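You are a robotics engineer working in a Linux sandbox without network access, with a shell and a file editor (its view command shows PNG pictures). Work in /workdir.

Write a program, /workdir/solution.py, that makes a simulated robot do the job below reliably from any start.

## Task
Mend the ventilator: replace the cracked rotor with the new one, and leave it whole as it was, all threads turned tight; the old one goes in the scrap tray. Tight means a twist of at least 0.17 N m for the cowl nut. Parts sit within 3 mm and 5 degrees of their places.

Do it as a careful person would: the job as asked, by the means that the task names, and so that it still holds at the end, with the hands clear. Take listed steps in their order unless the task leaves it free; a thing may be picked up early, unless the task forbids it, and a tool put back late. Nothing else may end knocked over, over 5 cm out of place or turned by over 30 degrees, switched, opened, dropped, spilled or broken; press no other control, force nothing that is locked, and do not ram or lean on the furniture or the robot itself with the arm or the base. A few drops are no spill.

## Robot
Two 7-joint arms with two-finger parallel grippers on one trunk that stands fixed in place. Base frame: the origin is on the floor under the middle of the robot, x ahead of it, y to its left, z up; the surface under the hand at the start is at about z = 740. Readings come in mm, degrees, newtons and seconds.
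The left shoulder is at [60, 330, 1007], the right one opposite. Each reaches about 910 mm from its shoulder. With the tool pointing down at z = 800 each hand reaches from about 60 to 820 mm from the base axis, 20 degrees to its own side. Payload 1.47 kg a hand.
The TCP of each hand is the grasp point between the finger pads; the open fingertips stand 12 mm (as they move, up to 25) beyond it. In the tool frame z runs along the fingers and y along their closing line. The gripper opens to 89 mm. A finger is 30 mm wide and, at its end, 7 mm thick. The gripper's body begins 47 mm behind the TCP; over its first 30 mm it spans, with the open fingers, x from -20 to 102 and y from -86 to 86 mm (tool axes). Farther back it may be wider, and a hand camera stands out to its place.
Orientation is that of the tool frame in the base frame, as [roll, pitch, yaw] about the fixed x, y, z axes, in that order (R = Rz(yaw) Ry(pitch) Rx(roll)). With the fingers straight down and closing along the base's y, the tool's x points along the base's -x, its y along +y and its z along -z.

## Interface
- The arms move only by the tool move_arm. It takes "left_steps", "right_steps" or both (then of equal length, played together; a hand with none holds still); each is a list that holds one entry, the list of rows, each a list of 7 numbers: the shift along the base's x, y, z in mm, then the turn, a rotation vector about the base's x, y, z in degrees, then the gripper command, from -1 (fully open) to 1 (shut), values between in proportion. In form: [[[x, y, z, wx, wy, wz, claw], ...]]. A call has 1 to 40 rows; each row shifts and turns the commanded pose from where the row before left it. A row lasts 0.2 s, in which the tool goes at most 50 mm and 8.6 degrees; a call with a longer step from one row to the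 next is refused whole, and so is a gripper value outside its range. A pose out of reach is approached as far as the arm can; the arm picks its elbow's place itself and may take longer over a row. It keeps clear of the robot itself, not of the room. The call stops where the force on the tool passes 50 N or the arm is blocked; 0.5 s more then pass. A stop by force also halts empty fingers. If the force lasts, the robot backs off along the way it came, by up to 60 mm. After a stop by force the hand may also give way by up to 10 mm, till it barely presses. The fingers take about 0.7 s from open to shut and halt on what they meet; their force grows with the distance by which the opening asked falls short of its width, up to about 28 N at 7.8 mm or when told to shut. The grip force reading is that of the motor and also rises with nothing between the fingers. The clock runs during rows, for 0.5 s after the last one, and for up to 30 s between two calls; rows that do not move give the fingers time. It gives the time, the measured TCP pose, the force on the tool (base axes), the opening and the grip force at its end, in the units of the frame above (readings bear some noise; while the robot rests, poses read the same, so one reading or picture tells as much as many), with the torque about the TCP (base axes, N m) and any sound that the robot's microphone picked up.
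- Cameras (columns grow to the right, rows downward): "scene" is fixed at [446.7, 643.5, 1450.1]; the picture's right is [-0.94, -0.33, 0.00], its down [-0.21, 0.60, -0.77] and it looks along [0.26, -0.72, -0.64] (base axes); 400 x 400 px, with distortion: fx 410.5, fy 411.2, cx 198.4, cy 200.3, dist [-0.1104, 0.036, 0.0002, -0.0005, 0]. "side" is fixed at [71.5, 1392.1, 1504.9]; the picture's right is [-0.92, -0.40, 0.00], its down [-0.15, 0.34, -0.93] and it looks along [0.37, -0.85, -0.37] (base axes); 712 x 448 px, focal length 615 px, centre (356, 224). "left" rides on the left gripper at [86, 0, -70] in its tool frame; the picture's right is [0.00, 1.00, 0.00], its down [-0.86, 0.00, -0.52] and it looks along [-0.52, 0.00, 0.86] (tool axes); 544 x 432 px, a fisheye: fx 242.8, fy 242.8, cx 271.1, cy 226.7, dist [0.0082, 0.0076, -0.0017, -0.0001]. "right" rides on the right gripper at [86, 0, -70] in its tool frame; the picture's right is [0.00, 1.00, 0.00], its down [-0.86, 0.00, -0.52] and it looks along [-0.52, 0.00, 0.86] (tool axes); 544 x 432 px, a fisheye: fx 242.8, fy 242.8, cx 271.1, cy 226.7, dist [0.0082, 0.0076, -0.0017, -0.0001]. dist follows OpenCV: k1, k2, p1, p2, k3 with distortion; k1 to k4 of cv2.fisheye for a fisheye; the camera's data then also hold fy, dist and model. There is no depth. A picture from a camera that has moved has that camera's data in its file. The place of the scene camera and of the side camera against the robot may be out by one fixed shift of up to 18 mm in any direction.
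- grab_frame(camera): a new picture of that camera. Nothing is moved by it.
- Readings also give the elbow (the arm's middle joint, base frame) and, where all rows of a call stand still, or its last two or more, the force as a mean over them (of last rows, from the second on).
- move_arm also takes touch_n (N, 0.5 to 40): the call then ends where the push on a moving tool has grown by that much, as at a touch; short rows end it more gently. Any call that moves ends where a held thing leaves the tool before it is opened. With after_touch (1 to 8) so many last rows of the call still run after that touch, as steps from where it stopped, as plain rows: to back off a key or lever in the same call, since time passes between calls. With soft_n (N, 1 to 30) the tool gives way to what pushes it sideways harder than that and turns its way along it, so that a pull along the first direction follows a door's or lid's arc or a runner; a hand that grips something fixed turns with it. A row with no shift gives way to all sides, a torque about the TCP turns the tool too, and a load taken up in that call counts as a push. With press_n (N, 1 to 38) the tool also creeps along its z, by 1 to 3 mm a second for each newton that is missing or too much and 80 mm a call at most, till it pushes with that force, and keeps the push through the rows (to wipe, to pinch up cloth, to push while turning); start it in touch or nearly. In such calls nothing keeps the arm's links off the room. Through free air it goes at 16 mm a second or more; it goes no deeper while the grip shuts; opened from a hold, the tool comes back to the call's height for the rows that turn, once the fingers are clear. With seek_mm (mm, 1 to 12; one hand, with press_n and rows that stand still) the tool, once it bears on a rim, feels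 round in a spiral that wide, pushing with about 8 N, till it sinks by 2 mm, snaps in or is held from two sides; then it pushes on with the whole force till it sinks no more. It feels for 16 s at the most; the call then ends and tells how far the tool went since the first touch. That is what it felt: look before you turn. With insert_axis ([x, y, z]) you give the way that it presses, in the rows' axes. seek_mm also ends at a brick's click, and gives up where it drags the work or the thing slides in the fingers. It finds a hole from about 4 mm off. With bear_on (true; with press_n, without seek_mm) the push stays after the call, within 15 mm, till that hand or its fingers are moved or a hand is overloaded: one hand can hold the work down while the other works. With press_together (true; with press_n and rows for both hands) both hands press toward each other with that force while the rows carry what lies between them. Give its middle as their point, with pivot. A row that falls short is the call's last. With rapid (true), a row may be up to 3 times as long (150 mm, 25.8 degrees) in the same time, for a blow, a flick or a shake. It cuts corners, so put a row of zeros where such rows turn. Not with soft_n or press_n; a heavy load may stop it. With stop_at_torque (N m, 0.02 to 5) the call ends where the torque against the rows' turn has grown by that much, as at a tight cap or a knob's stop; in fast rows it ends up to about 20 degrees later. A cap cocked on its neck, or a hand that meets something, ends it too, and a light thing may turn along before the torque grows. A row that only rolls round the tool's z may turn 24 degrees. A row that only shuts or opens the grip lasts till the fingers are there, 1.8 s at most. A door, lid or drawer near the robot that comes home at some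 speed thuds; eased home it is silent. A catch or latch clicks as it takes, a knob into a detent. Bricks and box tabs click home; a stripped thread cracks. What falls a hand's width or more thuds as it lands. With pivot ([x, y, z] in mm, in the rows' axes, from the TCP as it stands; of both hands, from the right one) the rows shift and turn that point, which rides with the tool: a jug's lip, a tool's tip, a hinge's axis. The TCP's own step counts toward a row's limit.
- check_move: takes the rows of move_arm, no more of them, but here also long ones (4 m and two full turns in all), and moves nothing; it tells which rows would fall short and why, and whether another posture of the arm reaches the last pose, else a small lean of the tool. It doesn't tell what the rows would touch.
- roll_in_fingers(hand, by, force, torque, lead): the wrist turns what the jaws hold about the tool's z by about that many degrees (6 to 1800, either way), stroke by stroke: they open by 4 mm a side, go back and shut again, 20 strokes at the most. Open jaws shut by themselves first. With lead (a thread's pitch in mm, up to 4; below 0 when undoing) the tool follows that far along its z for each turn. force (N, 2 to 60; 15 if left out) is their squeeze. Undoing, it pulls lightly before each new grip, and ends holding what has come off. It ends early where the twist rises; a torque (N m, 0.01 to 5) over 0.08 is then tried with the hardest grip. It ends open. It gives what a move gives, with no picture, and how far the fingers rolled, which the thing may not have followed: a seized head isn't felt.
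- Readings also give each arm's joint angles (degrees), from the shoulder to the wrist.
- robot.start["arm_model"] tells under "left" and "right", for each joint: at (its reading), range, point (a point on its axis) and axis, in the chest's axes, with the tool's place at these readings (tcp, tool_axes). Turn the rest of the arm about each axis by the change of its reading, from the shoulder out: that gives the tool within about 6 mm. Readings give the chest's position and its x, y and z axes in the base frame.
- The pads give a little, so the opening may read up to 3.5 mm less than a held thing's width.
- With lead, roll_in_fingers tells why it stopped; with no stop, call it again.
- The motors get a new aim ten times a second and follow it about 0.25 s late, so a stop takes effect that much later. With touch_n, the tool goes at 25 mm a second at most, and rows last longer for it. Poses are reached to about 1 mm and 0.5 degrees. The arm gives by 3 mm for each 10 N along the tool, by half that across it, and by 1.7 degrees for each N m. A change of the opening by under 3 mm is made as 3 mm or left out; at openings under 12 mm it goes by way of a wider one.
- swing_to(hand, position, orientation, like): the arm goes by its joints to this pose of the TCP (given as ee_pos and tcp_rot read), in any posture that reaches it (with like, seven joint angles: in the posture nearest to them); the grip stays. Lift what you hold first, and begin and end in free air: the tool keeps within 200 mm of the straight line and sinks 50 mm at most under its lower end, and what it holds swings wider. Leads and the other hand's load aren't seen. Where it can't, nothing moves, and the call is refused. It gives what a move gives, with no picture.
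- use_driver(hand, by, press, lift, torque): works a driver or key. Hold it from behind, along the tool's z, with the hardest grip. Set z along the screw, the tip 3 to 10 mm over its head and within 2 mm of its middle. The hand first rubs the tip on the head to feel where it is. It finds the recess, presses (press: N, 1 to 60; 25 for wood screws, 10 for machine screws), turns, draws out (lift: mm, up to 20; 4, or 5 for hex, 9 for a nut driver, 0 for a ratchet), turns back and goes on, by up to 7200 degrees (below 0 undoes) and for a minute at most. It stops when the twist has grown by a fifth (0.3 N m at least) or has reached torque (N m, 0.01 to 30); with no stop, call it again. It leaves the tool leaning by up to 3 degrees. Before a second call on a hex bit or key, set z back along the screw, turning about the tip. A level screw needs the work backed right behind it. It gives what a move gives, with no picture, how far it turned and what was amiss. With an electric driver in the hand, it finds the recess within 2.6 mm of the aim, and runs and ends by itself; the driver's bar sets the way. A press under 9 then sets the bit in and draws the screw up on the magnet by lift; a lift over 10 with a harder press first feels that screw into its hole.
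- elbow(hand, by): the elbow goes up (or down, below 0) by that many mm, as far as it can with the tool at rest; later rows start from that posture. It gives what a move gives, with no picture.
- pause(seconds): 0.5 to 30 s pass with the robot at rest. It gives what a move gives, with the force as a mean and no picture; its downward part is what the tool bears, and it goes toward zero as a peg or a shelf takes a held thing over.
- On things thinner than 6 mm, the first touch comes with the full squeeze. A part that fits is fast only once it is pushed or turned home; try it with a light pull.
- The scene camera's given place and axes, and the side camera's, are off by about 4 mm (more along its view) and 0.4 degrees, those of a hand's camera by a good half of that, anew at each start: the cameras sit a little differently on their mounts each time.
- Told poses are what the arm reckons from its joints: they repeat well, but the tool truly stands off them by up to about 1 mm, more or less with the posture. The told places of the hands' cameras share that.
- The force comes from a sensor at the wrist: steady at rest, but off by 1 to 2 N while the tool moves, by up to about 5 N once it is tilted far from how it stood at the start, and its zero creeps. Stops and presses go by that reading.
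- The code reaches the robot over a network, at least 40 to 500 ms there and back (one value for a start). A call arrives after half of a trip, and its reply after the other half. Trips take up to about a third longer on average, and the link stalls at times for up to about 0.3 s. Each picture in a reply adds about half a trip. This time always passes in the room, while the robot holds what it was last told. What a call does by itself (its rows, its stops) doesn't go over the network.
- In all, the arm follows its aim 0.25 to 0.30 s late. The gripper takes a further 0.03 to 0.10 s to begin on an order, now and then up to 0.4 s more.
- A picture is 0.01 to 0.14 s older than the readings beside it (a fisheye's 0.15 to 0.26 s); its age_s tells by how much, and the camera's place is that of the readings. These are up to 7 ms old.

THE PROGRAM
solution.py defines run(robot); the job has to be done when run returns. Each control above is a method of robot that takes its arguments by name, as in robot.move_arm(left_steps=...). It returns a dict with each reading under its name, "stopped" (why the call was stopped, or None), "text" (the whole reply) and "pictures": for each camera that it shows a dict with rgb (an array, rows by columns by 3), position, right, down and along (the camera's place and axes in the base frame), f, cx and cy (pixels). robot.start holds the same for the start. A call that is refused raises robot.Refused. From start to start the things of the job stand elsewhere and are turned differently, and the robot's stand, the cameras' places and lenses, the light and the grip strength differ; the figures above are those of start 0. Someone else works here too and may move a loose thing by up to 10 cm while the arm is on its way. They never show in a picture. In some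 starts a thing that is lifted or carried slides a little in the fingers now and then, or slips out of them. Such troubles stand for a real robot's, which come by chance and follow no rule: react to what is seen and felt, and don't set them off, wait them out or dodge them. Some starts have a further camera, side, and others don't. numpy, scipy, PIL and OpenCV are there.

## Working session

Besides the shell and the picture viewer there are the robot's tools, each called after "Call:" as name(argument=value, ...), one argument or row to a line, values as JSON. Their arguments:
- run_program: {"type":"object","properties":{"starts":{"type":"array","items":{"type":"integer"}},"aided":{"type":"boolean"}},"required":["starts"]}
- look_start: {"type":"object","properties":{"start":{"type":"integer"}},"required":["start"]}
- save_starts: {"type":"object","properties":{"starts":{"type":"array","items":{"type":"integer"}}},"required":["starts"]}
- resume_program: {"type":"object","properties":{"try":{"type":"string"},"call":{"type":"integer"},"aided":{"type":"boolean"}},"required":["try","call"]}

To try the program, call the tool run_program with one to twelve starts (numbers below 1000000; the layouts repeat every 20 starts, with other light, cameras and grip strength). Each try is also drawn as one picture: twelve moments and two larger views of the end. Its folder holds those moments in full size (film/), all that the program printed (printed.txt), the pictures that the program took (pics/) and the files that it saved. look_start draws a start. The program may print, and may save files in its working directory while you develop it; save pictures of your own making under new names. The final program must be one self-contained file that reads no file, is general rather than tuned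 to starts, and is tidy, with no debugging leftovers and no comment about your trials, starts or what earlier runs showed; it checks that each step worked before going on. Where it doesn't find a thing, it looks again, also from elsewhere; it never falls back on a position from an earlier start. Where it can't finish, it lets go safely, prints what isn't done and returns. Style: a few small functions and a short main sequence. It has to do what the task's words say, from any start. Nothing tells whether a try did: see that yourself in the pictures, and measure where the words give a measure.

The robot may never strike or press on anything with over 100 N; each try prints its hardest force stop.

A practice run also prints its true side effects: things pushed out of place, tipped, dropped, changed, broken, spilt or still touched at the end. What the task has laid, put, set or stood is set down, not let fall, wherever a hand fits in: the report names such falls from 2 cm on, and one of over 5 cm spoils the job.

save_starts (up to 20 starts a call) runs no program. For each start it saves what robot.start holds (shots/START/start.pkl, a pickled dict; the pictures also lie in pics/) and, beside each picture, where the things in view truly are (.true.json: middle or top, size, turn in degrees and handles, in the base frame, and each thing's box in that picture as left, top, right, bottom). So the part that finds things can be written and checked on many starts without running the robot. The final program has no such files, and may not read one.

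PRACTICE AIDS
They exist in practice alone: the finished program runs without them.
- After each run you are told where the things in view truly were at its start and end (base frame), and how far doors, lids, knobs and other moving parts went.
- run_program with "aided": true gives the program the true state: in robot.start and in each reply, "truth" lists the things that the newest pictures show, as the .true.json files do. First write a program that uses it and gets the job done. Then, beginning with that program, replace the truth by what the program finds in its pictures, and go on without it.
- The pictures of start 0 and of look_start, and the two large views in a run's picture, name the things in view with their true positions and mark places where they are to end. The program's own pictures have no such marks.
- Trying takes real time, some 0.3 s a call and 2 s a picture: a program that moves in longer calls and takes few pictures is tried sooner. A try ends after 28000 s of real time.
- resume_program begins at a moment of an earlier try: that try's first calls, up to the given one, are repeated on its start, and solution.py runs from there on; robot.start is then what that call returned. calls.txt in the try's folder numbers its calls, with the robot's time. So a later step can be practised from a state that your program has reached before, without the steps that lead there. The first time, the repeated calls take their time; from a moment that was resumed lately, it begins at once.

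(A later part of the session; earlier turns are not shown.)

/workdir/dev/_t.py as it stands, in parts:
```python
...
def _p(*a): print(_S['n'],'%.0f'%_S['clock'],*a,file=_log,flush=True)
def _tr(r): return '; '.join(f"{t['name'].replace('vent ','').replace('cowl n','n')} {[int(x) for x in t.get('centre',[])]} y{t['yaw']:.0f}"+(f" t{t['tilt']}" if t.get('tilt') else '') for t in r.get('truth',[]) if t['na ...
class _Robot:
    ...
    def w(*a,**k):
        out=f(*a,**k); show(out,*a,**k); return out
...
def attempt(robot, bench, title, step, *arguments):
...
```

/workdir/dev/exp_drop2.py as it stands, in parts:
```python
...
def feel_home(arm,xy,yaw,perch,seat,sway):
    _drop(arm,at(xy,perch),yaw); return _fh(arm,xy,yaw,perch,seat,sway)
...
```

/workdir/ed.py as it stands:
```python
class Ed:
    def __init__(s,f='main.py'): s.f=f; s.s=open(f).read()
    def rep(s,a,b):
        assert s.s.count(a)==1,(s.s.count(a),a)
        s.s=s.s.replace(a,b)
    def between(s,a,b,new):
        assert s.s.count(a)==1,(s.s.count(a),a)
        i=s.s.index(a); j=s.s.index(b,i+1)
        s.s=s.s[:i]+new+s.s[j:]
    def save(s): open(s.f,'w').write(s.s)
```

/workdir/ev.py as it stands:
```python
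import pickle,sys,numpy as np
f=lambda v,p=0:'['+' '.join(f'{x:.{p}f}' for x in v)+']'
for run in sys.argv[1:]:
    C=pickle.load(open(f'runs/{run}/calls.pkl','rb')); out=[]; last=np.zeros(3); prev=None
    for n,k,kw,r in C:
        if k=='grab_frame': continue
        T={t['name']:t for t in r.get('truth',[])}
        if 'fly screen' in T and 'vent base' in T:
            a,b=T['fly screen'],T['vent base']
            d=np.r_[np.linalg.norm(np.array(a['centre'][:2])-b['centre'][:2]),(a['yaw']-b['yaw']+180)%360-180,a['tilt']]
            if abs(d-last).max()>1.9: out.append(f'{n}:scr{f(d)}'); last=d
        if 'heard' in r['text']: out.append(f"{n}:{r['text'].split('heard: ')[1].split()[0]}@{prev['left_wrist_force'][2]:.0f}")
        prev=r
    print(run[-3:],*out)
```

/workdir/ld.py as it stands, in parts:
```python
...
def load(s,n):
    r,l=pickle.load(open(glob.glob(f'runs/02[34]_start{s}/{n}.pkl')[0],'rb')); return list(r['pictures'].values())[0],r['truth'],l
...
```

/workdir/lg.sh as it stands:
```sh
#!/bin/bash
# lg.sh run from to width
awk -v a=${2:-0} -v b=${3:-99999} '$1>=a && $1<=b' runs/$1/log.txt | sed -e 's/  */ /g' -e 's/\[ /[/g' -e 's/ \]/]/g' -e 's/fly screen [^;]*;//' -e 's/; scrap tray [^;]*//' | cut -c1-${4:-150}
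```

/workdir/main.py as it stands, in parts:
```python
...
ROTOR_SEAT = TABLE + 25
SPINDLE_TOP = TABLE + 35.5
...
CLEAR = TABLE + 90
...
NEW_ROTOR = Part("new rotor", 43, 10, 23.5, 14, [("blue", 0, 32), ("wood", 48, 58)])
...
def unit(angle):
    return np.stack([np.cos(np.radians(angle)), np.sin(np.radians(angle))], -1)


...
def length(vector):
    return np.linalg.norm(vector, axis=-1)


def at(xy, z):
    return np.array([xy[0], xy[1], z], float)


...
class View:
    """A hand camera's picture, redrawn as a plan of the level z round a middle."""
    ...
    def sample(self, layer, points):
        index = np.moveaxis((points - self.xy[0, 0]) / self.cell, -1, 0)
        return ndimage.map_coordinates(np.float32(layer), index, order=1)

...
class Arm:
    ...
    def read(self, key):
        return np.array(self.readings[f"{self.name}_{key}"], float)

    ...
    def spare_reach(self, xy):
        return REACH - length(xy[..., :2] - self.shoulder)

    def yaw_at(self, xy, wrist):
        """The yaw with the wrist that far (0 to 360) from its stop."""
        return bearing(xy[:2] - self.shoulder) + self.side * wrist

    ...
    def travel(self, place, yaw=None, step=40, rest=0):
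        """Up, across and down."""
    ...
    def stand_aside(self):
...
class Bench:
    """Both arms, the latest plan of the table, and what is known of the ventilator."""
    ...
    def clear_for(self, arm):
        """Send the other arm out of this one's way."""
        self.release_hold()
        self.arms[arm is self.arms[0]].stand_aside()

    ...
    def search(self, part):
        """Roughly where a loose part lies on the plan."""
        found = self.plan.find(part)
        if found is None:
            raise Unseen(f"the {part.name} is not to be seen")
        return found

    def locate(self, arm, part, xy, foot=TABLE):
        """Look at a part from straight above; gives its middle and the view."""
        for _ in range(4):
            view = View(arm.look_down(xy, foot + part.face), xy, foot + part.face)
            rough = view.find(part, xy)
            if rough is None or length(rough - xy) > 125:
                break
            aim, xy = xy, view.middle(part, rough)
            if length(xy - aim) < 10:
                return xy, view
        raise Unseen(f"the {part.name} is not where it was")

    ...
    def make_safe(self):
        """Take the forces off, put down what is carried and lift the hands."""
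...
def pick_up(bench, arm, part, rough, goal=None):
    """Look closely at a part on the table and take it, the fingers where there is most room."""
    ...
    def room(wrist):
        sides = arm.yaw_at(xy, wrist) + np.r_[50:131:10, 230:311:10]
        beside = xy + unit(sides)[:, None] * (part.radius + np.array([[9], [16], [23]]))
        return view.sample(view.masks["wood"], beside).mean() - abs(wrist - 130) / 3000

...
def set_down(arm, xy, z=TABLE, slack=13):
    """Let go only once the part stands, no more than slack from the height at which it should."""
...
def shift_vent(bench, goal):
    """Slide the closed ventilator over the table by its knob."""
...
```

Call:
run_program(
  starts=[192,193,194,195,196,197],
  aided=true,
)

```text
start 192: the program ran to its end; ended at 792 s after 472 calls; force stops 1, the hardest at 50 N; side effects: none; picture: runs/032_start192/film.png
truly, at the start (base frame, mm): vent base middle [707.0, 34.0, 771.0], turned -78.0 degrees; fly screen middle [707.0, 34.0, 768.0], turned -78.0 degrees; vent cowl middle [707.0, 34.0, 795.0], turned -78.0 degrees; rotor middle [559.0, -185.0, 751.0], turned 135.0 degrees; cowl nut middle [693.0, 97.0, 803.0], turned -78.0 degrees; cowl nut middle [720.0, -28.0, 803.0], turned -78.0 degrees; scrap top [712.0, -179.0, 744.0], turned -94.0 degrees; scrap tray middle [712.0, -179.0, 757.0], turned -94.0 degrees
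truly, at the end (base frame, mm): vent base middle [641.0, 58.0, 771.0], turned -66.0 degrees; fly screen middle [641.0, 56.0, 768.0], turned -66.0 degrees; vent cowl middle [652.0, 268.0, 759.0], turned -69.0 degrees; rotor middle [654.0, 40.0, 772.0], turned 165.0 degrees; cowl nut middle [491.0, 134.0, 747.0], turned 171.0 degrees; cowl nut middle [557.0, 197.0, 747.0], turned 170.0 degrees; cracked rotor middle [713.0, -179.0, 755.0], turned -69.0 degrees; scrap top [712.0, -179.0, 744.0], turned -94.0 degrees
319 press the new rotor on: faked drop
337 press the new rotor on: the fingers met something over the new rotor
355 press the new rotor on: the fingers met something over the new rotor
373 press the new rotor on: the fingers met something over the new rotor
391 press the new rotor on: the fingers met something over the new rotor
409 press the new rotor on: the fingers met something over the new rotor
427 press the new rotor on: the fingers met something over the new rotor
445 press the new rotor on: the fingers met something over the new rotor
463 press the new rotor on: the fingers met something over the new rotor
Not done: press the new rotor on; put the cowl on; screw the nuts on tight; put the ventilator back as it stood

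start 193: the program ran to its end; ended at 707 s after 450 calls; force stops 0; side effects: none; picture: runs/032_start193/film.png
truly, at the start (base frame, mm): vent base middle [552.0, 177.0, 771.0], turned -128.0 degrees; fly screen middle [552.0, 177.0, 768.0], turned -128.0 degrees; vent cowl middle [552.0, 177.0, 795.0], turned -128.0 degrees; rotor middle [430.0, -100.0, 751.0], turned -104.0 degrees; cowl nut middle [591.0, 228.0, 803.0], turned -128.0 degrees; cowl nut middle [512.0, 127.0, 803.0], turned -128.0 degrees; scrap top [595.0, -110.0, 744.0], turned -90.0 degrees; scrap tray middle [595.0, -110.0, 757.0], turned -90.0 degrees
truly, at the end (base frame, mm): vent base middle [560.0, 167.0, 771.0], turned -61.0 degrees; fly screen middle [559.0, 168.0, 768.0], turned -61.0 degrees; vent cowl middle [566.0, 396.0, 759.0], turned -59.0 degrees; rotor middle [543.0, 156.0, 774.0], turned -79.0 degrees; cowl nut middle [408.0, 250.0, 747.0], turned 180.0 degrees; cowl nut middle [473.0, 316.0, 747.0], turned 178.0 degrees; cracked rotor middle [596.0, -110.0, 755.0], turned -59.0 degrees; scrap top [595.0, -110.0, 744.0], turned -90.0 degrees
296 press the new rotor on: faked drop
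313 press the new rotor on: the fingers met something over the new rotor
331 press the new rotor on: the fingers met something over the new rotor
350 press the new rotor on: the fingers met something over the new rotor
368 press the new rotor on: the fingers met something over the new rotor
386 press the new rotor on: the fingers met something over the new rotor
404 press the new rotor on: the fingers met something over the new rotor
423 press the new rotor on: the fingers met something over the new rotor
441 press the new rotor on: the fingers met something over the new rotor
Not done: press the new rotor on; put the cowl on; screw the nuts on tight; put the ventilator back as it stood

start 194: the program ran to its end; ended at 815 s after 472 calls; force stops 0; side effects: none; picture: runs/032_start194/film.png
truly, at the start (base frame, mm): vent base middle [578.0, 146.0, 771.0], turned -30.0 degrees; fly screen middle [578.0, 146.0, 768.0], turned -30.0 degrees; vent cowl middle [578.0, 146.0, 795.0], turned -30.0 degrees; rotor middle [437.0, -138.0, 751.0], turned -127.0 degrees; cowl nut middle [523.0, 178.0, 803.0], turned -30.0 degrees; cowl nut middle [633.0, 114.0, 803.0], turned -30.0 degrees; scrap top [595.0, -260.0, 744.0], turned -90.0 degrees; scrap tray middle [595.0, -260.0, 757.0], turned -90.0 degrees
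truly, at the end (base frame, mm): vent base middle [579.0, 149.0, 771.0], turned -60.0 degrees; fly screen middle [578.0, 149.0, 768.0], turned -57.0 degrees; vent cowl middle [565.0, 347.0, 759.0], turned -59.0 degrees; rotor middle [599.0, 154.0, 774.0], turned -73.0 degrees; cowl nut middle [411.0, 186.0, 747.0], turned -179.0 degrees; cowl nut middle [468.0, 260.0, 747.0], turned 178.0 degrees; cracked rotor middle [595.0, -259.0, 755.0], turned -58.0 degrees; scrap top [595.0, -260.0, 744.0], turned -90.0 degrees; scrap tray middle [595.0, -260.0, 757.0], turned -90.0 degrees
298 press the new rotor on: faked drop
314 press the new rotor on: the new rotor lay askew
339 press the new rotor on: faked drop
355 press the new rotor on: the new rotor lay askew
380 press the new rotor on: faked drop
407 press the new rotor on: the fingers met something over the new rotor
427 press the new rotor on: the fingers met something over the new rotor
445 press the new rotor on: the fingers met something over the new rotor
463 press the new rotor on: the fingers met something over the new rotor
Not done: press the new rotor on; put the cowl on; screw the nuts on tight; put the ventilator back as it stood

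start 195: the program ran to its end; ended at 1275 s after 706 calls; force stops 0; side effects: none; picture: runs/032_start195/film.png
truly, at the start (base frame, mm): vent base middle [558.0, 234.0, 771.0], turned -97.0 degrees; fly screen middle [558.0, 234.0, 768.0], turned -97.0 degrees; vent cowl middle [558.0, 234.0, 795.0], turned -97.0 degrees; rotor middle [739.0, 77.0, 751.0], turned 110.0 degrees; cowl nut middle [566.0, 298.0, 803.0], turned -97.0 degrees; cowl nut middle [550.0, 171.0, 803.0], turned -97.0 degrees; scrap top [658.0, -116.0, 744.0], turned 36.0 degrees; scrap tray middle [658.0, -116.0, 757.0], turned 36.0 degrees
truly, at the end (base frame, mm): vent base middle [557.0, 233.0, 771.0], turned -55.0 degrees; fly screen middle [556.0, 233.0, 768.0], turned -55.0 degrees; vent cowl middle [557.0, 233.0, 795.0], turned -55.0 degrees; rotor middle [558.0, 232.0, 777.0], turned 163.0 degrees; cowl nut middle [520.0, 285.0, 809.0], turned 133.0 degrees; cowl nut middle [515.0, 248.0, 803.0], turned -176.0 degrees; cracked rotor middle [659.0, -116.0, 755.0], turned -52.0 degrees; scrap top [658.0, -116.0, 744.0], turned 36.0 degrees
306 press the new rotor on: faked drop
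322 press the new rotor on: the new rotor lay askew
347 press the new rotor on: faked drop
363 press the new rotor on: the new rotor lay askew
388 press the new rotor on: faked drop
433 put the cowl on: faked drop
450 put the cowl on: the cowl lay askew
476 put the cowl on: faked drop
493 put the cowl on: the cowl lay askew
521 put the cowl on: faked drop
539 put the cowl on: the cowl lay askew
560 put the cowl on: the cowl slipped out of the fingers
613 screw the nuts on tight: faked drop
639 screw the nuts on tight: the cowl nut is not to be seen
646 screw the nuts on tight: the cowl nut is not where it was
655 screw the nuts on tight: the cowl nut is not where it was
664 screw the nuts on tight: the cowl nut is not where it was
673 screw the nuts on tight: the cowl nut is not where it was
680 screw the nuts on tight: the cowl nut is not where it was
689 screw the nuts on tight: the cowl nut is not where it was
698 screw the nuts on tight: the cowl nut is not where it was
Not done: screw the nuts on tight; put the ventilator back as it stood

start 196: the program ran to its end; ended at 1286 s after 771 calls; force stops 0; side effects: none; picture: runs/032_start196/film.png
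truly, at the start (base frame, mm): vent base middle [526.0, 158.0, 771.0], turned -60.0 degrees; fly screen middle [526.0, 158.0, 768.0], turned -60.0 degrees; vent cowl middle [526.0, 158.0, 795.0], turned -60.0 degrees; rotor middle [414.0, -102.0, 751.0], turned -147.0 degrees; cowl nut middle [494.0, 214.0, 803.0], turned -60.0 degrees; cowl nut middle [559.0, 103.0, 803.0], turned -60.0 degrees; scrap top [565.0, -95.0, 744.0], turned -93.0 degrees; scrap tray middle [565.0, -95.0, 757.0], turned -93.0 degrees
truly, at the end (base frame, mm): vent base middle [528.0, 161.0, 771.0], turned -61.0 degrees; fly screen middle [529.0, 160.0, 768.0], turned -61.0 degrees; vent cowl middle [527.0, 160.0, 795.0], turned -61.0 degrees; rotor middle [528.0, 162.0, 777.0], turned -119.0 degrees; cowl nut middle [497.0, 217.0, 803.0], turned -62.0 degrees; cowl nut middle [559.0, 105.0, 803.0], turned 36.0 degrees; cracked rotor middle [566.0, -95.0, 755.0], turned -56.0 degrees; scrap top [565.0, -95.0, 744.0], turned -93.0 degrees
270 press the new rotor on: faked drop
287 press the new rotor on: the new rotor lay askew
319 press the new rotor on: faked drop
362 put the cowl on: faked drop
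380 put the cowl on: the cowl lay askew
406 put the cowl on: faked drop
424 put the cowl on: the cowl lay askew
450 put the cowl on: faked drop
468 put the cowl on: the cowl lay askew
529 screw the nuts on tight: faked drop

start 197: the program ran to its end; ended at 677 s after 442 calls; force stops 1, the hardest at 50 N; side effects: none; picture: runs/032_start197/film.png
truly, at the start (base frame, mm): vent base middle [581.0, 165.0, 771.0], turned -71.0 degrees; fly screen middle [581.0, 165.0, 768.0], turned -71.0 degrees; vent cowl middle [581.0, 165.0, 795.0], turned -71.0 degrees; rotor middle [544.0, -44.0, 751.0], turned -38.0 degrees; cowl nut middle [560.0, 226.0, 803.0], turned -71.0 degrees; cowl nut middle [603.0, 105.0, 803.0], turned -71.0 degrees; scrap top [546.0, -208.0, 744.0], turned -156.0 degrees; scrap tray middle [546.0, -208.0, 757.0], turned -156.0 degrees; vent leaflet middle [815.0, -39.0, 873.0], turned -92.0 degrees
truly, at the end (base frame, mm): vent base middle [586.0, 161.0, 771.0], turned -58.0 degrees; fly screen middle [585.0, 162.0, 768.0], turned -58.0 degrees; vent cowl middle [576.0, 368.0, 759.0], turned -57.0 degrees; rotor middle [607.0, 156.0, 775.0], turned -41.0 degrees; cowl nut middle [406.0, 195.0, 747.0], turned -180.0 degrees; cowl nut middle [462.0, 269.0, 747.0], turned 179.0 degrees; cracked rotor middle [545.0, -206.0, 755.0], turned -57.0 degrees; scrap top [546.0, -208.0, 744.0], turned -156.0 degrees; scrap tray middle [546.0, -208.0, 757.0], turned -156.0 degrees
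290 press the new rotor on: faked drop
307 press the new rotor on: the fingers met something over the new rotor
325 press the new rotor on: the fingers met something over the new rotor
343 press the new rotor on: the fingers met something over the new rotor
361 press the new rotor on: the fingers met something over the new rotor
379 press the new rotor on: the fingers met something over the new rotor
397 press the new rotor on: the fingers met something over the new rotor
415 press the new rotor on: the fingers met something over the new rotor
433 press the new rotor on: the fingers met something over the new rotor
Not done: press the new rotor on; put the cowl on; screw the nuts on tight; put the ventilator back as it stood
```

```bash
cd /workdir && grep -h "DROP" runs/032_*/log.txt | sed 's/fly screen[^;]*;//; s/cracked rotor.*//' | cut -c1-230; grep -h "!!" runs/032_start19[27]/log.txt | cut -c1-200; python3 - <<'EOF'
import pickle,glob,numpy as np,cv2
import main as M
ims=[]
for d in ['192','193','194','197','195','196']:
    fs=sorted(glob.glob(f'runs/032_start{d}/g*.pkl')); r=pickle.load(open(fs[-1],'rb'))
    p=dict(r['pictures']['left']); p['rgb']=np.float32(p['rgb']); p['position']=np.array(p['position'])
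    v=M.View(p,p['position'][:2],775,half=(100,100),cell=0.5); ims.append(np.clip(v.rgb,0,255).astype(np.uint8))
    print(d,[(t['name'],t['centre'],t['tilt'],t['foot_top_z']) for t in r['truth'] if t['name'] in('rotor',) or t['name']=='cowl nut' and t['centre'][2]>760])
cv2.imwrite('dev/_v.png',np.vstack([np.hstack(ims[:3]),np.hstack(ims[3:])])[...,::-1])
EOF
```

```text
319 585 DROP new rotor [3.67 0.43 4.  ] base [631, 63, 771] y-69;  cowl [652, 268, 759] y-69; rotor [647, 53, 776] y148 t46; nut [491, 134, 747] y171; nut [557, 197, 747] y170; 
296 515 DROP new rotor [-3.94  1.74 25.  ] base [553, 174, 771] y-59;  cowl [566, 396, 759] y-59; rotor [536, 162, 774] y-76 t54; nut [408, 250, 747] y180; nut [473, 316, 747] y178; 
298 558 DROP new rotor [-2.78  1.41  4.  ] base [578, 147, 771] y-60;  cowl [565, 347, 759] y-59; rotor [574, 155, 781] y-101 t42; nut [411, 186, 747] y-179; nut [468, 260, 747] y178; 
339 623 DROP new rotor [ 0.41 -0.73  4.  ] base [580, 148, 771] y-60;  cowl [565, 347, 759] y-59; rotor [582, 143, 783] y-76 t35; nut [411, 186, 747] y-179; nut [468, 260, 747] y178; 
380 685 DROP new rotor [2.06 2.4  1.  ] base [579, 150, 771] y-60;  cowl [565, 347, 759] y-59; rotor [584, 158, 782] y-56 t43; nut [411, 186, 747] y-179; nut [468, 260, 747] y178; 
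306 621 DROP new rotor [ 1.11  1.91 12.  ] base [560, 233, 771] y-54;  cowl [543, 504, 759] y-53; rotor [562, 242, 782] y140 t45; nut [493, 384, 747] y-174; nut [583, 391, 747] y-176; 
347 690 DROP new rotor [ 0.23 -0.52  4.  ] base [563, 234, 771] y-54;  cowl [543, 504, 759] y-53; rotor [567, 227, 781] y144 t39; nut [493, 384, 747] y-174; nut [583, 391, 747] y-176; 
388 759 DROP new rotor [ 0.33 -0.02 12.  ] base [559, 233, 771] y-54;  cowl [543, 504, 759] y-53; rotor [560, 232, 778] y164; nut [493, 384, 747] y-174; nut [583, 391, 747] y-176; 
433 837 DROP cowl [-2.92  1.92  4.  ] base [559, 232, 771] y-54;  cowl [557, 234, 806] y-54 t1; rotor [560, 232, 777] y164; nut [493, 384, 747] y-174; nut [583, 391, 747] y-176; 
476 910 DROP cowl [ 3.24  0.68 12.  ] base [559, 232, 771] y-54;  cowl [564, 233, 805] y-55 t13; rotor [560, 232, 777] y164; nut [493, 384, 747] y-174; nut [583, 391, 747] y-176; 
521 981 DROP cowl [-1.2   2.61 25.  ] base [557, 231, 771] y-55;  cowl [557, 235, 806] y-53; rotor [558, 231, 777] y163; nut [493, 384, 747] y-174; nut [583, 391, 747] y-176; 
613 1134 DROP cowl nut [-0.25  2.72 25.  ] base [557, 232, 771] y-56;  cowl [557, 232, 795] y-55; rotor [558, 232, 777] y162; nut [493, 384, 747] y-174; nut [515, 248, 803] y-176 t180; 
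270 471 DROP new rotor [ 1.2 -0.4  4. ] base [532, 160, 771] y-56;  cowl [562, 400, 759] y-55; rotor [534, 153, 783] y-126 t41; nut [400, 264, 747] y-178; nut [477, 312, 747] y-175; 
319 535 DROP new rotor [0.06 0.69 4.  ] base [526, 159, 771] y-56;  cowl [562, 400, 759] y-55; rotor [527, 160, 778] y-113; nut [400, 264, 747] y-178; nut [477, 312, 747] y-175; 
362 593 DROP cowl [-3.02  0.69 25.  ] base [527, 159, 771] y-56;  cowl [525, 160, 806] y-52; rotor [528, 160, 777] y-114; nut [400, 264, 747] y-178; nut [477, 312, 747] y-175; scrap tray [565, -95, 757] y-93
406 654 DROP cowl [-3.6   0.98  4.  ] base [527, 159, 771] y-56;  cowl [523, 158, 805] y-55 t13; rotor [528, 160, 777] y-114; nut [400, 264, 747] y-178; nut [477, 312, 747] y-175; scrap tray [565, -95, 757] y-93
450 713 DROP cowl [ 1.46 -2.01  1.  ] base [530, 160, 771] y-56;  cowl [531, 158, 806] y-56; rotor [531, 161, 777] y-113; nut [400, 264, 747] y-178; nut [477, 312, 747] y-175; scrap tray [565, -95, 757] y-93
529 822 DROP cowl nut [-3.09  2.1   4.  ] base [530, 160, 771] y-56;  cowl [531, 159, 795] y-55; rotor [531, 161, 777] y-113; nut [400, 264, 747] y-178; nut [464, 251, 747] y-73 t180; scrap tray [565, -95, 757] y-93
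290 501 DROP new rotor [-0.61 -3.02 12.  ] base [583, 161, 771] y-58;  cowl [576, 368, 759] y-57; rotor [602, 157, 775] y-36 t53; nut [406, 195, 747] y-180; nut [462, 269, 747] y179; 
229 429    !! ['heard: pop']  
337 609    !! [] stopped in row 6 (left hand): the force on the tool passed its limit at 50 N (the readings are from after the stop); the commanded pose is now the measured one base [639, 59, 771] y-6
63 104    !! ['right hand out of reach, approached as far as the arm can: row 6 (row 6: joint 7 at its end (1 is at the shoulder); short by 5.0 mm and 0.0 degrees)']  
222 398    !! ['heard: pop']  
316 533    !! [] stopped in row 4 (left hand): the force on the tool passed its limit at 50 N (the readings are from after the stop); the commanded pose is now the measured one base [583, 162, 771] y-
192 [('rotor', [654.0, 40.0, 772.0], 50, [726.0, 819.0])]
193 [('rotor', [543.0, 156.0, 774.0], 54, [724.0, 825.0])]
194 [('rotor', [599.0, 154.0, 774.0], 52, [734.0, 813.0])]
197 [('rotor', [607.0, 156.0, 775.0], 55, [731.0, 819.0])]
195 [('rotor', [558.0, 232.0, 777.0], 0, [765.0, 788.0]), ('cowl nut', [520.0, 285.0, 809.0], 0, [801.0, 816.0]), ('cowl nut', [515.0, 248.0, 803.0], 180, [796.0, 811.0])]
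196 [('rotor', [528.0, 162.0, 777.0], 0, [765.0, 788.0]), ('cowl nut', [497.0, 217.0, 803.0], 0, [796.0, 811.0]), ('cowl nut', [559.0, 105.0, 803.0], 180, [796.0, 811.0])]
```

View /workdir/dev/_v.png

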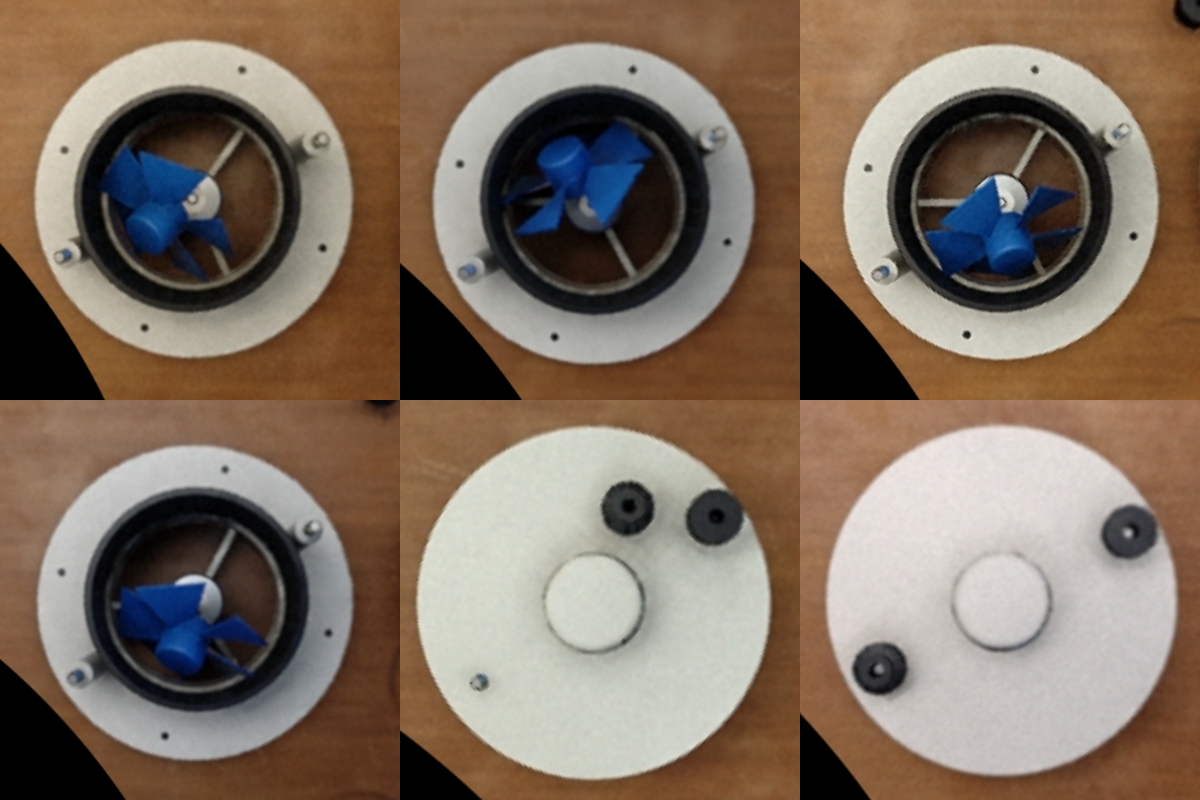

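```bash
cd /workdir && grep -H "slipped" runs/0[23]*/printed.txt | cut -c1-150; ./lg.sh 032_start195 545 565 260; cat slides.py; python3 slides.py $(cd runs; ls -d 031* 032*) | cut -c1-170
```

```text
runs/031_start188/printed.txt:344 press the new rotor on: the new rotor slipped out of the fingers
runs/032_start195/printed.txt:560 put the cowl on: the cowl slipped out of the fingers
545 1020 lower left [548.81 508.13 738.]
553 1032 locate base [556.75 231.92] 0.88
553 1032 vent [556.75 231.92] 125.2 new rotor [] base [557, 231, 771] y-55;  cowl [549, 507, 759] y-54; rotor [558, 231, 777] y163; nut [493, 384, 747] y-174; nut [583, 391, 747] y-176; cracked rotor [659, -116, 755] y-52
553 1032 search cowl [552.5 515.] 0.98
555 1036 locate cowl [548.14 506.99] 0.93
559 1043 take cowl [548.42 507.47 740.] [-0. 0. 47.8]
560 1045 !! [] stopped in row 5 (left hand): the held thing left the tool; the commanded pose is now the measured one base [557, 231, 771] y-55;  cowl [551, 508, 759] y-55; rotor [558, 231, 777] y163; nut [493, 384, 747] y-174; nut [583, 391, 747] y-176; crack
560 1045 TROUBLE the cowl slipped out of the fingers ['attempt:1051', 'fit_cowl:944', 'feel_home:1076', 'feel_home:673', 'perch_on_pins:663', 'travel:332', 'rise:328', 'move:299', 'play:281'] base [557, 231, 771] y-55;  cowl [551, 508, 759] y-55; rotor [558, 2
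560 1045 == put the cowl on
565 1052 locate base [556.82 231.85] 0.89
565 1052 vent [556.82 231.85] 125.2 new rotor [] base [557, 231, 771] y-55;  cowl [551, 508, 759] y-55; rotor [558, 231, 777] y163; nut [493, 384, 747] y-174; nut [583, 391, 747] y-176; cracked rotor [659, -116, 755] y-52
565 1052 search cowl [552.5 515.] 0.99
import pickle,sys,numpy as np
from scipy.spatial.transform import Rotation as R
f=lambda v,p=0:'['+' '.join(f'{x+0:.{p}f}'.replace('-0','0') for x in v)+']'
for run in sys.argv[1:]:
  C=pickle.load(open(f'runs/{run}/calls.pkl','rb')); out=[]
  for s in ('left','right'):
    last=None
    for n,k,kw,r in C:
        if k=='grab_frame': continue
        if s+'_steps' in kw: shut=kw[s+'_steps'][0][-1][6]>0.99
        elif kw.get('hand')!=s: continue
        p=np.array(r[s+'_ee_pos']); Q=R.from_euler('xyz',r[s+'_tcp_rot'],degrees=True)
        T=[t for t in r['truth'] if t['name'] in('rotor','cracked rotor','cowl nut','vent cowl')]
        if not T: continue
        w=r[s+'_gripper_width']
        t=min(T,key=lambda t:np.linalg.norm(np.array(t['centre'])-p-Q.apply([0,0,25]))+(50 if (t['name']=='vent cowl')!=(w>35) else 0))
        rel=Q.inv().apply(np.array(t['centre'])-p)
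        if shut and w<15 and last is not None: out.append(f"{n}:LOST {last[1]} at {f(p)}")
        if not shut or w<15 or np.linalg.norm(rel)>50: last=None; continue
        cur=np.r_[rel,(t['yaw']-r[s+'_tcp_rot'][2]),t.get('tilt',0)]
        if last is not None:
            d=cur-last[0]; d[3]=(d[3]+180)%360-180
            if (abs(d[:3]).max()>1.8 or abs(d[4])>2.5 and t["name"]!="cracked rotor") and np.linalg.norm(p-last[2])>3: out.append(f"{n}:{t['name'].split()[-1]}{f(d[:3])}y{d[3]:.0f}t{d[4]:.0f}")
        last=cur,t['name'],p
  print(run[-3:],*out)
180 364:cowl[0 1 4]y0t-1 295:rotor[0 0 4]y-3t1
181
182 286:rotor[0 0 5]y-1t1 339:cowl[0 0 6]y5t-1
183 260:rotor[0 0 4]y-1t0
184 113:nut[0 -1 -2]y0t0
185
186
187
188 344:LOST rotor at [522 246 816] 454:nut[0 0 -2]y0t0
189 237:rotor[0 0 3]y4t0 292:rotor[0 0 3]y2t0
190 190:cowl[0 0 5]y-5t0 237:rotor[-1 0 4]y2t0
191
192
193
194
195 560:LOST vent cowl at [549 508 866] 264:rotor[0 1 4]y0t1
196
197
```

```bash
cd /workdir && python3 - <<'EOF'
from ed import Ed
e=Ed()
e.rep("    arm.travel(at(xy, z + 16))\n","    arm.travel(at(xy, CLEAR + 5))\n")
e.save()
EOF
python3 ev.py $(cd runs; ls -d 031*) | cut -c1-200; cat > scr.py <<'EOF'
import pickle,sys,numpy as np,re
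for run in sys.argv[1:]:
    C=pickle.load(open(f'runs/{run}/calls.pkl','rb')); out=[]; 
    steps=[(int(l.split()[0]),l.split('== ')[1].strip()) for l in open(f'runs/{run}/log.txt') if '==' in l]
    ser=[]
    for n,k,kw,r in C:
        T={t['name']:t for t in r.get('truth',[])}
        if 'fly screen' in T and 'vent base' in T: ser.append((n,(T['fly screen']['yaw']-T['vent base']['yaw']+180)%360-180))
    ser=np.array(ser)
    for (a,t) in steps[1:]:
        m=abs(ser[:,0]-a)<8
        out.append('%s %.1f'%(''.join(w[0] for w in t.split()[:4]),ser[m,1].mean() if m.any() else np.nan))
    print(run[-3:],' | '.join(out))
EOF
python3 scr.py $(cd runs; ls -d 031* 028*)
```

```text
180 225:pop@-19 338:snap@23 347:scr[2 0 0] 577:scr[0 0 0]
181 217:pop@-13 218:scr[2 0 0] 311:snap@19
182 222:pop@-15 224:scr[2 0 0] 312:snap@18
183 220:pop@-16 222:scr[2 0 0] 291:snap@21 367:scr[1 -4 0]
184 221:pop@-17 223:scr[2 0 0] 310:snap@18 372:scr[2 -2 0] 412:scr[1 0 0]
185 213:pop@-17 216:scr[2 0 0] 304:snap@23
186 234:pop@-17 237:scr[2 0 0] 318:snap@19
187 208:scr[1 -2 0] 223:pop@-16 294:snap@24
188 226:scr[2 1 0] 226:pop@-16 360:snap@27 474:scr[0 1 0]
189 222:pop@-20 224:scr[2 0 0] 318:snap@20 424:scr[0 0 0]
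190 225:pop@-18 227:scr[2 0 0] 321:snap@22 379:scr[1 -3 0]
191 224:pop@-17 225:scr[2 0 0] 288:snap@26 429:scr[0 1 0]
150 totn 0.0 | totc 0.0 | ptcr 0.0 | ptcr 0.0 | ptnr 0.0 | ptco 0.0 | ptco 0.0 | ptco 0.0 | stno 0.0 | ptvb 0.0 | cth 0.0
152 totn 0.0 | totc 0.0 | ptcr 0.0 | ptcr 0.0 | ptnr 0.0 | ptco 0.0 | stno 0.0 | ptvb 0.0 | cth 0.0
153 totn 0.0 | totc 0.0 | ptcr 0.0 | ptcr 0.0 | ptnr 0.0 | ptco 0.0 | stno 0.0 | ptvb 0.0 | cth 0.0
154 totn 0.0 | totc 0.0 | ptcr 0.0 | ptcr 0.0 | ptnr 0.0 | ptco 0.0 | stno 0.0 | ptvb 0.0 | cth -0.9
155 totn 0.0 | totc 0.0 | ptcr 0.0 | ptcr 0.0 | ptnr 0.0 | ptco 0.0 | stno 0.0 | ptvb 0.0 | cth 0.0
156 totn 0.0 | totc 0.0 | ptcr 0.0 | ptcr 0.0 | ptnr 0.0 | ptco 0.0 | stno 0.0 | ptvb -1.9 | cth -2.0
157 totn 0.0 | totc 0.0 | ptcr 0.0 | ptcr 0.0 | ptnr 0.0 | ptco 0.0 | ptco 0.0 | stno 0.0 | ptvb 0.0 | cth 0.0
158 totn -0.9 | totc 0.0 | ptcr 0.0 | ptcr 0.0 | ptnr 0.0 | ptco 0.0 | stno 0.0 | ptvb 0.0 | cth 0.0
159 totn 0.0 | totc 0.0 | ptcr 0.0 | ptcr 0.0 | ptnr 0.0 | ptnr 0.0 | ptco 0.0 | stno 0.0 | ptvb -3.0 | cth -2.0
160 totn 0.0 | totc 0.0 | ptcr -1.0 | ptcr -1.0 | ptnr -1.0 | ptco -1.0 | stno -1.0 | ptvb 0.0 | cth 1.7
163 totn 0.0 | totc 0.0 | ptcr 0.0 | ptcr 0.0 | ptnr 0.0 | ptco 0.0 | stno 0.0 | ptvb 0.5 | cth 0.9
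165 totn 0.0 | totc 0.0 | ptcr 0.0 | ptcr 0.0 | ptnr 0.0 | ptco 0.0 | stno 0.0 | ptvb 1.0 | cth 1.0
180 totn 0.0 | totc 0.0 | ptcr 0.0 | ptcr 0.0 | ptnr 0.0 | ptco 0.0 | stno 0.0 | ptvb 0.5 | cth 0.0
181 totn 0.0 | totc 0.0 | ptcr 0.0 | ptcr 0.0 | ptnr 0.0 | ptco 0.0 | stno 0.0 | ptvb 0.0 | cth 0.0
182 totn 0.0 | totc 0.0 | ptcr 0.0 | ptcr 0.0 | ptnr 0.0 | ptco 0.0 | stno 0.0 | ptvb -0.6 | ptvb -0.9 | ptvb -1.0 | ptvb -1.0 | cth -1.0
183 totn 0.0 | totc 0.0 | ptcr 0.0 | ptcr 0.0 | ptnr 0.0 | ptco 0.0 | ptco 0.0 | stno 0.0 | ptvb -4.0 | cth -4.0
184 totn 0.0 | totc 0.0 | ptcr 0.0 | ptcr 0.0 | ptnr 0.0 | ptco 0.0 | stno 0.0 | ptvb 0.0 | cth 0.0
185 totn 0.0 | totc 0.0 | ptcr 0.0 | ptcr 0.0 | ptnr 0.0 | ptco 0.0 | stno 0.0 | ptvb 0.0 | cth 0.0
186 totn 0.0 | totc 0.0 | ptcr 0.0 | ptcr 0.0 | ptnr 0.0 | ptco 0.0 | stno 0.0 | ptvb -1.0 | cth 0.0
187 totn 0.0 | totc 0.0 | ptcr 0.0 | ptcr -2.0 | ptnr -2.0 | ptco -2.0 | stno -2.0 | ptvb -3.0 | cth -3.0
188 totn -0.9 | totc 0.0 | ptcr 0.0 | ptcr 0.0 | ptnr 0.0 | ptnr 0.0 | ptco 0.0 | ptco 0.0 | stno 0.0 | ptvb 0.0 | cth 0.0
189 totn -0.1 | totc 0.0 | ptcr 0.0 | ptcr 0.0 | ptnr 0.0 | ptco 0.0 | stno 0.0 | ptvb 0.0 | cth 0.0
190 totn 0.0 | totc 0.0 | ptcr 0.0 | ptcr -1.0 | ptnr -1.0 | ptco -0.4 | stno 0.0 | ptvb -2.0 | cth -2.0
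191 totn -0.1 | totc 0.0 | ptcr 0.0 | ptcr 0.0 | ptnr 0.0 | ptco 0.0 | stno 0.0 | ptvb 0.0 | cth 1.0
```

```bash
cd /workdir && awk 'length>100{print FILENAME": "FNR": "length}' main.py | wc -l; awk 'length>100{print FNR": "$0}' main.py; python3 -m pyflakes main.py 2>&1 | head; python3 - <<'EOF'
import ast,re
src=open('/workdir/main.py').read(); t=ast.parse(src)
names=[n.name for n in ast.walk(t) if isinstance(n,(ast.FunctionDef,ast.ClassDef))]+[x.id for n in t.body if isinstance(n,ast.Assign) for x in n.targets if isinstance(x,ast.Name)]
print([n for n in names if len(re.findall(r'\b'+n+r'\b',src))<2])
print(sorted([(n.end_lineno-n.lineno+1,n.name) for n in ast.walk(t) if isinstance(n,ast.FunctionDef)])[-8:], sum(isinstance(n,ast.FunctionDef) for n in ast.walk(t)))
EOF
```

```text
7
202:         ring = self.sample(self.rgb[..., 2], middle + unit(angles)[:, None] * radii[:, None]).mean(1)
285:                 if "asked" in why or "left the tool" in why or "limit" in why and (jolted or feeling):
322:             if max(length(miss[:2]), abs(miss[2]) / 2, abs(yaw - self.yaw)) < within or self.push > 5:
345:         """Go down towards z till something is felt twice at one height; gives the height reached."""
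508:             margins += [self.hand.spare_reach(xy) - 90, (xy - self.vent) @ aside - part.radius - 100]
854:     return headings[np.argmax(np.minimum(room.min(1), 45) - 0.2 * abs(swerves - 15 * bench.helper.side))]
934:         feel_home(arm, bench.vent, arm.yaw_at(bench.vent, 130), SPINDLE_TOP, ROTOR_SEAT + 2, sway=24)
python3.13: No module named pyflakes
['run']
[(17, 'pull_off_spindle'), (18, 'hold_down'), (18, 'press_home'), (18, 'start_thread'), (19, 'survey'), (20, 'play'), (21, 'look_at_vent'), (24, 'sort_colours')] 96
```

```bash
cd /workdir && python3 - <<'EOF'
from ed import Ed
e=Ed()
e.rep('''        ring = self.sample(self.rgb[..., 2], middle + unit(angles)[:, None] * radii[:, None]).mean(1)
''','''        points = middle + unit(angles)[:, None] * radii[:, None]
        ring = self.sample(self.rgb[..., 2], points).mean(1)
''')
e.rep('''                if "asked" in why or "left the tool" in why or "limit" in why and (jolted or feeling):
''','''                touched = "asked" in why or "limit" in why and (jolted or feeling)
                if touched or "left the tool" in why:
''')
e.rep('''            if max(length(miss[:2]), abs(miss[2]) / 2, abs(yaw - self.yaw)) < within or self.push > 5:
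''','''            worst = max(length(miss[:2]), abs(miss[2]) / 2, abs(yaw - self.yaw))
            if worst < within or self.push > 5:
''')
e.rep('"""Go down towards z till something is felt twice at one height; gives the height reached."""','"""Go down towards z till something is felt twice at one height; gives that height."""')
e.rep('''    return headings[np.argmax(np.minimum(room.min(1), 45) - 0.2 * abs(swerves - 15 * bench.helper.side))]
''','''    strain = 0.2 * abs(swerves - 15 * bench.helper.side)
    return headings[np.argmax(np.minimum(room.min(1), 45) - strain)]
''')
e.rep('''        feel_home(arm, bench.vent, arm.yaw_at(bench.vent, 130), SPINDLE_TOP, ROTOR_SEAT + 2, sway=24)
''','''        yaw = arm.yaw_at(bench.vent, 130)
        feel_home(arm, bench.vent, yaw, SPINDLE_TOP, ROTOR_SEAT + 2, sway=24)
''')
e.save()
import pickle,glob,numpy as np
L={}
for d in sorted(glob.glob('runs/02[5-9]*')+glob.glob('runs/03*')):
    k=int(d.split('start')[1])%20
    try: C=pickle.load(open(d+'/calls.pkl','rb'))
    except Exception: continue
    T=L.setdefault(k,{})
    for n,_,_,r in C[:12]:
        for t in r.get('truth',[]): T.setdefault(t['name'],t)
for k in sorted(L):
    T=L[k]; v=np.array(T['vent base']['centre'][:2]); lf=T.get('vent leaflet')
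    g=lambda n:' '.join('%4d'%x for x in (T[n].get('centre') or T[n]['top'])[:2])+' y%4d'%T[n]['yaw'] if n in T else '-'
    gap=abs((np.array(lf['centre'][:2])-v)@[np.cos(np.radians(lf['yaw']+90)),np.sin(np.radians(lf['yaw']+90))])-96 if lf else 0
    print('%2d'%k,'vent',g('vent base'),'| rotor',g('rotor'),'| tray',g('scrap'),'| leaf',g('vent leaflet'),'gap %d'%gap,'| v-r %d v-t %d r-t %d'%(np.linalg.norm(v-T['rotor']['centre'][:2]),np.linalg.norm(v-T['scrap']['top'][:2]),np.linalg.norm(np.array(T['rotor']['centre'][:2])-T['scrap']['top'][:2])))
EOF
```

```text
 0 vent  623   43 y-109 | rotor  576 -215 y  24 | tray  745 -210 y -90 | leaf  894  150 y -96 gap 162 | v-r 262 v-t 280 r-t 169
 1 vent  538  156 y -62 | rotor  548 -162 y -36 | tray  695 -210 y -90 | leaf  833  237 y -89 gap 200 | v-r 318 v-t 398 r-t 154
 2 vent  542  186 y-138 | rotor  566  -20 y -91 | tray  645 -210 y -90 | leaf - gap 0 | v-r 207 v-t 409 r-t 205
 3 vent  460  295 y -84 | rotor  431   62 y -22 | tray  607   13 y  33 | leaf  846  158 y -84 gap 273 | v-r 234 v-t 318 r-t 182
 4 vent  539  174 y-115 | rotor  394  -21 y -78 | tray  595 -160 y -90 | leaf  833  159 y -82 gap 193 | v-r 243 v-t 338 r-t 244
 5 vent  622  249 y -86 | rotor  402  104 y 132 | tray  595 -160 y -90 | leaf  845  254 y -94 gap 126 | v-r 263 v-t 409 r-t 327
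 6 vent  573  138 y-101 | rotor  678  -29 y  80 | tray  510 -162 y-167 | leaf  898  -54 y -86 gap 214 | v-r 197 v-t 306 r-t 214
 7 vent  523  172 y -89 | rotor  315 -182 y 148 | tray  493  -87 y 118 | leaf  778  231 y-105 gap 135 | v-r 410 v-t 260 r-t 201
 8 vent  523  249 y-136 | rotor  469   -9 y  15 | tray  595 -160 y -90 | leaf  803  293 y -90 gap 184 | v-r 263 v-t 415 r-t 196
 9 vent  637  221 y-108 | rotor  475    7 y-118 | tray  695 -110 y -90 | leaf  895  326 y -86 gap 168 | v-r 268 v-t 336 r-t 249
10 vent  637  180 y -11 | rotor  670  -20 y 118 | tray  745 -210 y -90 | leaf  983  136 y -97 gap 252 | v-r 202 v-t 404 r-t 204
11 vent  442  226 y-103 | rotor  614  121 y -78 | tray  595  -60 y -90 | leaf  872  179 y -87 gap 330 | v-r 201 v-t 324 r-t 181
12 vent  707   34 y -78 | rotor  559 -185 y 135 | tray  712 -179 y -94 | leaf 1011  106 y -83 gap 214 | v-r 264 v-t 213 r-t 153
13 vent  552  177 y-128 | rotor  430 -100 y-104 | tray  595 -110 y -90 | leaf  862  168 y -94 gap 213 | v-r 302 v-t 290 r-t 165
14 vent  578  146 y -30 | rotor  437 -138 y-127 | tray  595 -260 y -90 | leaf  854   40 y -86 gap 171 | v-r 317 v-t 406 r-t 199
15 vent  558  234 y -97 | rotor  739   77 y 110 | tray  658 -116 y  36 | leaf  989  242 y -78 gap 327 | v-r 239 v-t 364 r-t 209
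16 vent  526  158 y -60 | rotor  414 -102 y-147 | tray  565  -95 y -93 | leaf  903  303 y -81 gap 299 | v-r 283 v-t 255 r-t 151
17 vent  581  165 y -71 | rotor  544  -44 y -38 | tray  546 -208 y-156 | leaf  815  -38 y -92 gap 144 | v-r 212 v-t 374 r-t 164
18 vent  578   43 y -85 | rotor  468 -165 y -85 | tray  595 -260 y -90 | leaf  830  196 y -87 gap 163 | v-r 235 v-t 303 r-t 158
19 vent  689  155 y-125 | rotor  522  -59 y-105 | tray  695 -260 y -90 | leaf  944  181 y -91 gap 158 | v-r 271 v-t 415 r-t 265
```

```bash
cd /workdir && python3 - <<'EOF'
import pickle,glob,numpy as np
import main as M
done={}
for d in sorted(glob.glob('runs/02[7-9]*')+glob.glob('runs/03*')):
    k=int(d.split('start')[1])%20
    r=pickle.load(open(sorted(glob.glob(d+'/g*.pkl'))[0],'rb')); p=dict(r['pictures']['left']); p['rgb']=np.float32(p['rgb']); p['position']=np.array(p['position'])
    v=M.View(p,(540,0),740,half=(320,800),cell=2.5); m=v.masks['table'][:,(abs(v.xy[0,:,1]-350)<60)|(abs(v.xy[0,:,1]+100)<60)].mean(1)
    done.setdefault(k,[]).append(int(v.xy[np.argmax(m>0.7),0,0]))
print({k:max(v) for k,v in sorted(done.items())})
EOF
```

```text
{0: 440, 1: 387, 2: 337, 3: 290, 4: 287, 5: 290, 6: 385, 7: 237, 8: 292, 9: 385, 10: 435, 11: 287, 12: 435, 13: 290, 14: 292, 15: 435, 16: 340, 17: 345, 18: 287, 19: 387}
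```

```bash
cd /workdir && cat > dev/exp_layout.py <<'EOF'
_CASES={(558,234):((760,200),(560,40)),(460,295):((410,340),(380,120)),(637,180):((560,-50),(520,380)),(707,34):((770,30),(520,-320)),
 (578,146):((470,-20),(380,-280)),(442,226):((620,370),(700,130)),(539,174):((420,40),(380,-200)),(526,158):((660,110),(470,90))}
_goal={}
def _mv_rotor(bench):
    g=np.array(_goal['g'][1],float); xy=bench.search(NEW_ROTOR)
    arm=max(bench.arms,key=lambda a:min(a.spare_reach(xy),a.spare_reach(g)))
    bench.clear_for(arm); pick_up(bench,arm,NEW_ROTOR,xy,g); set_down(arm,g)
def _mv_vent(bench): shift_vent(bench,np.array(_goal['g'][0],float))
def _pick(bench): _goal['g']=_CASES[min(_CASES,key=lambda k:length(bench.vent-k))]
_run0=_run
def _run(robot):
    bench=Bench(robot)
    attempt(robot,bench,'relayout',_pick)
    for f in ((_mv_vent,_mv_rotor) if _goal['g'][0]==(660,110) else (_mv_rotor,_mv_vent)): attempt(robot,bench,'relayout',f)
    bench.make_safe()
    for a in bench.arms: a.stand_aside()
    robot.start={**robot.start,**bench.hand.readings}
    _p('RELAID',_tr(robot.grab_frame(camera='scene'))); print('relaid',_goal['g'])
    _run0(robot)
EOF
sed 's/for _ in range(4):/for _ in range(6):/' dev/tail.py > dev/_t.py; cp dev/_t.py dev/tail.py; cat main.py dev/tail.py dev/exp_layout.py > solution.py && python3 -c "import solution" && rm -f log.txt
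```

```text
(no output)
```

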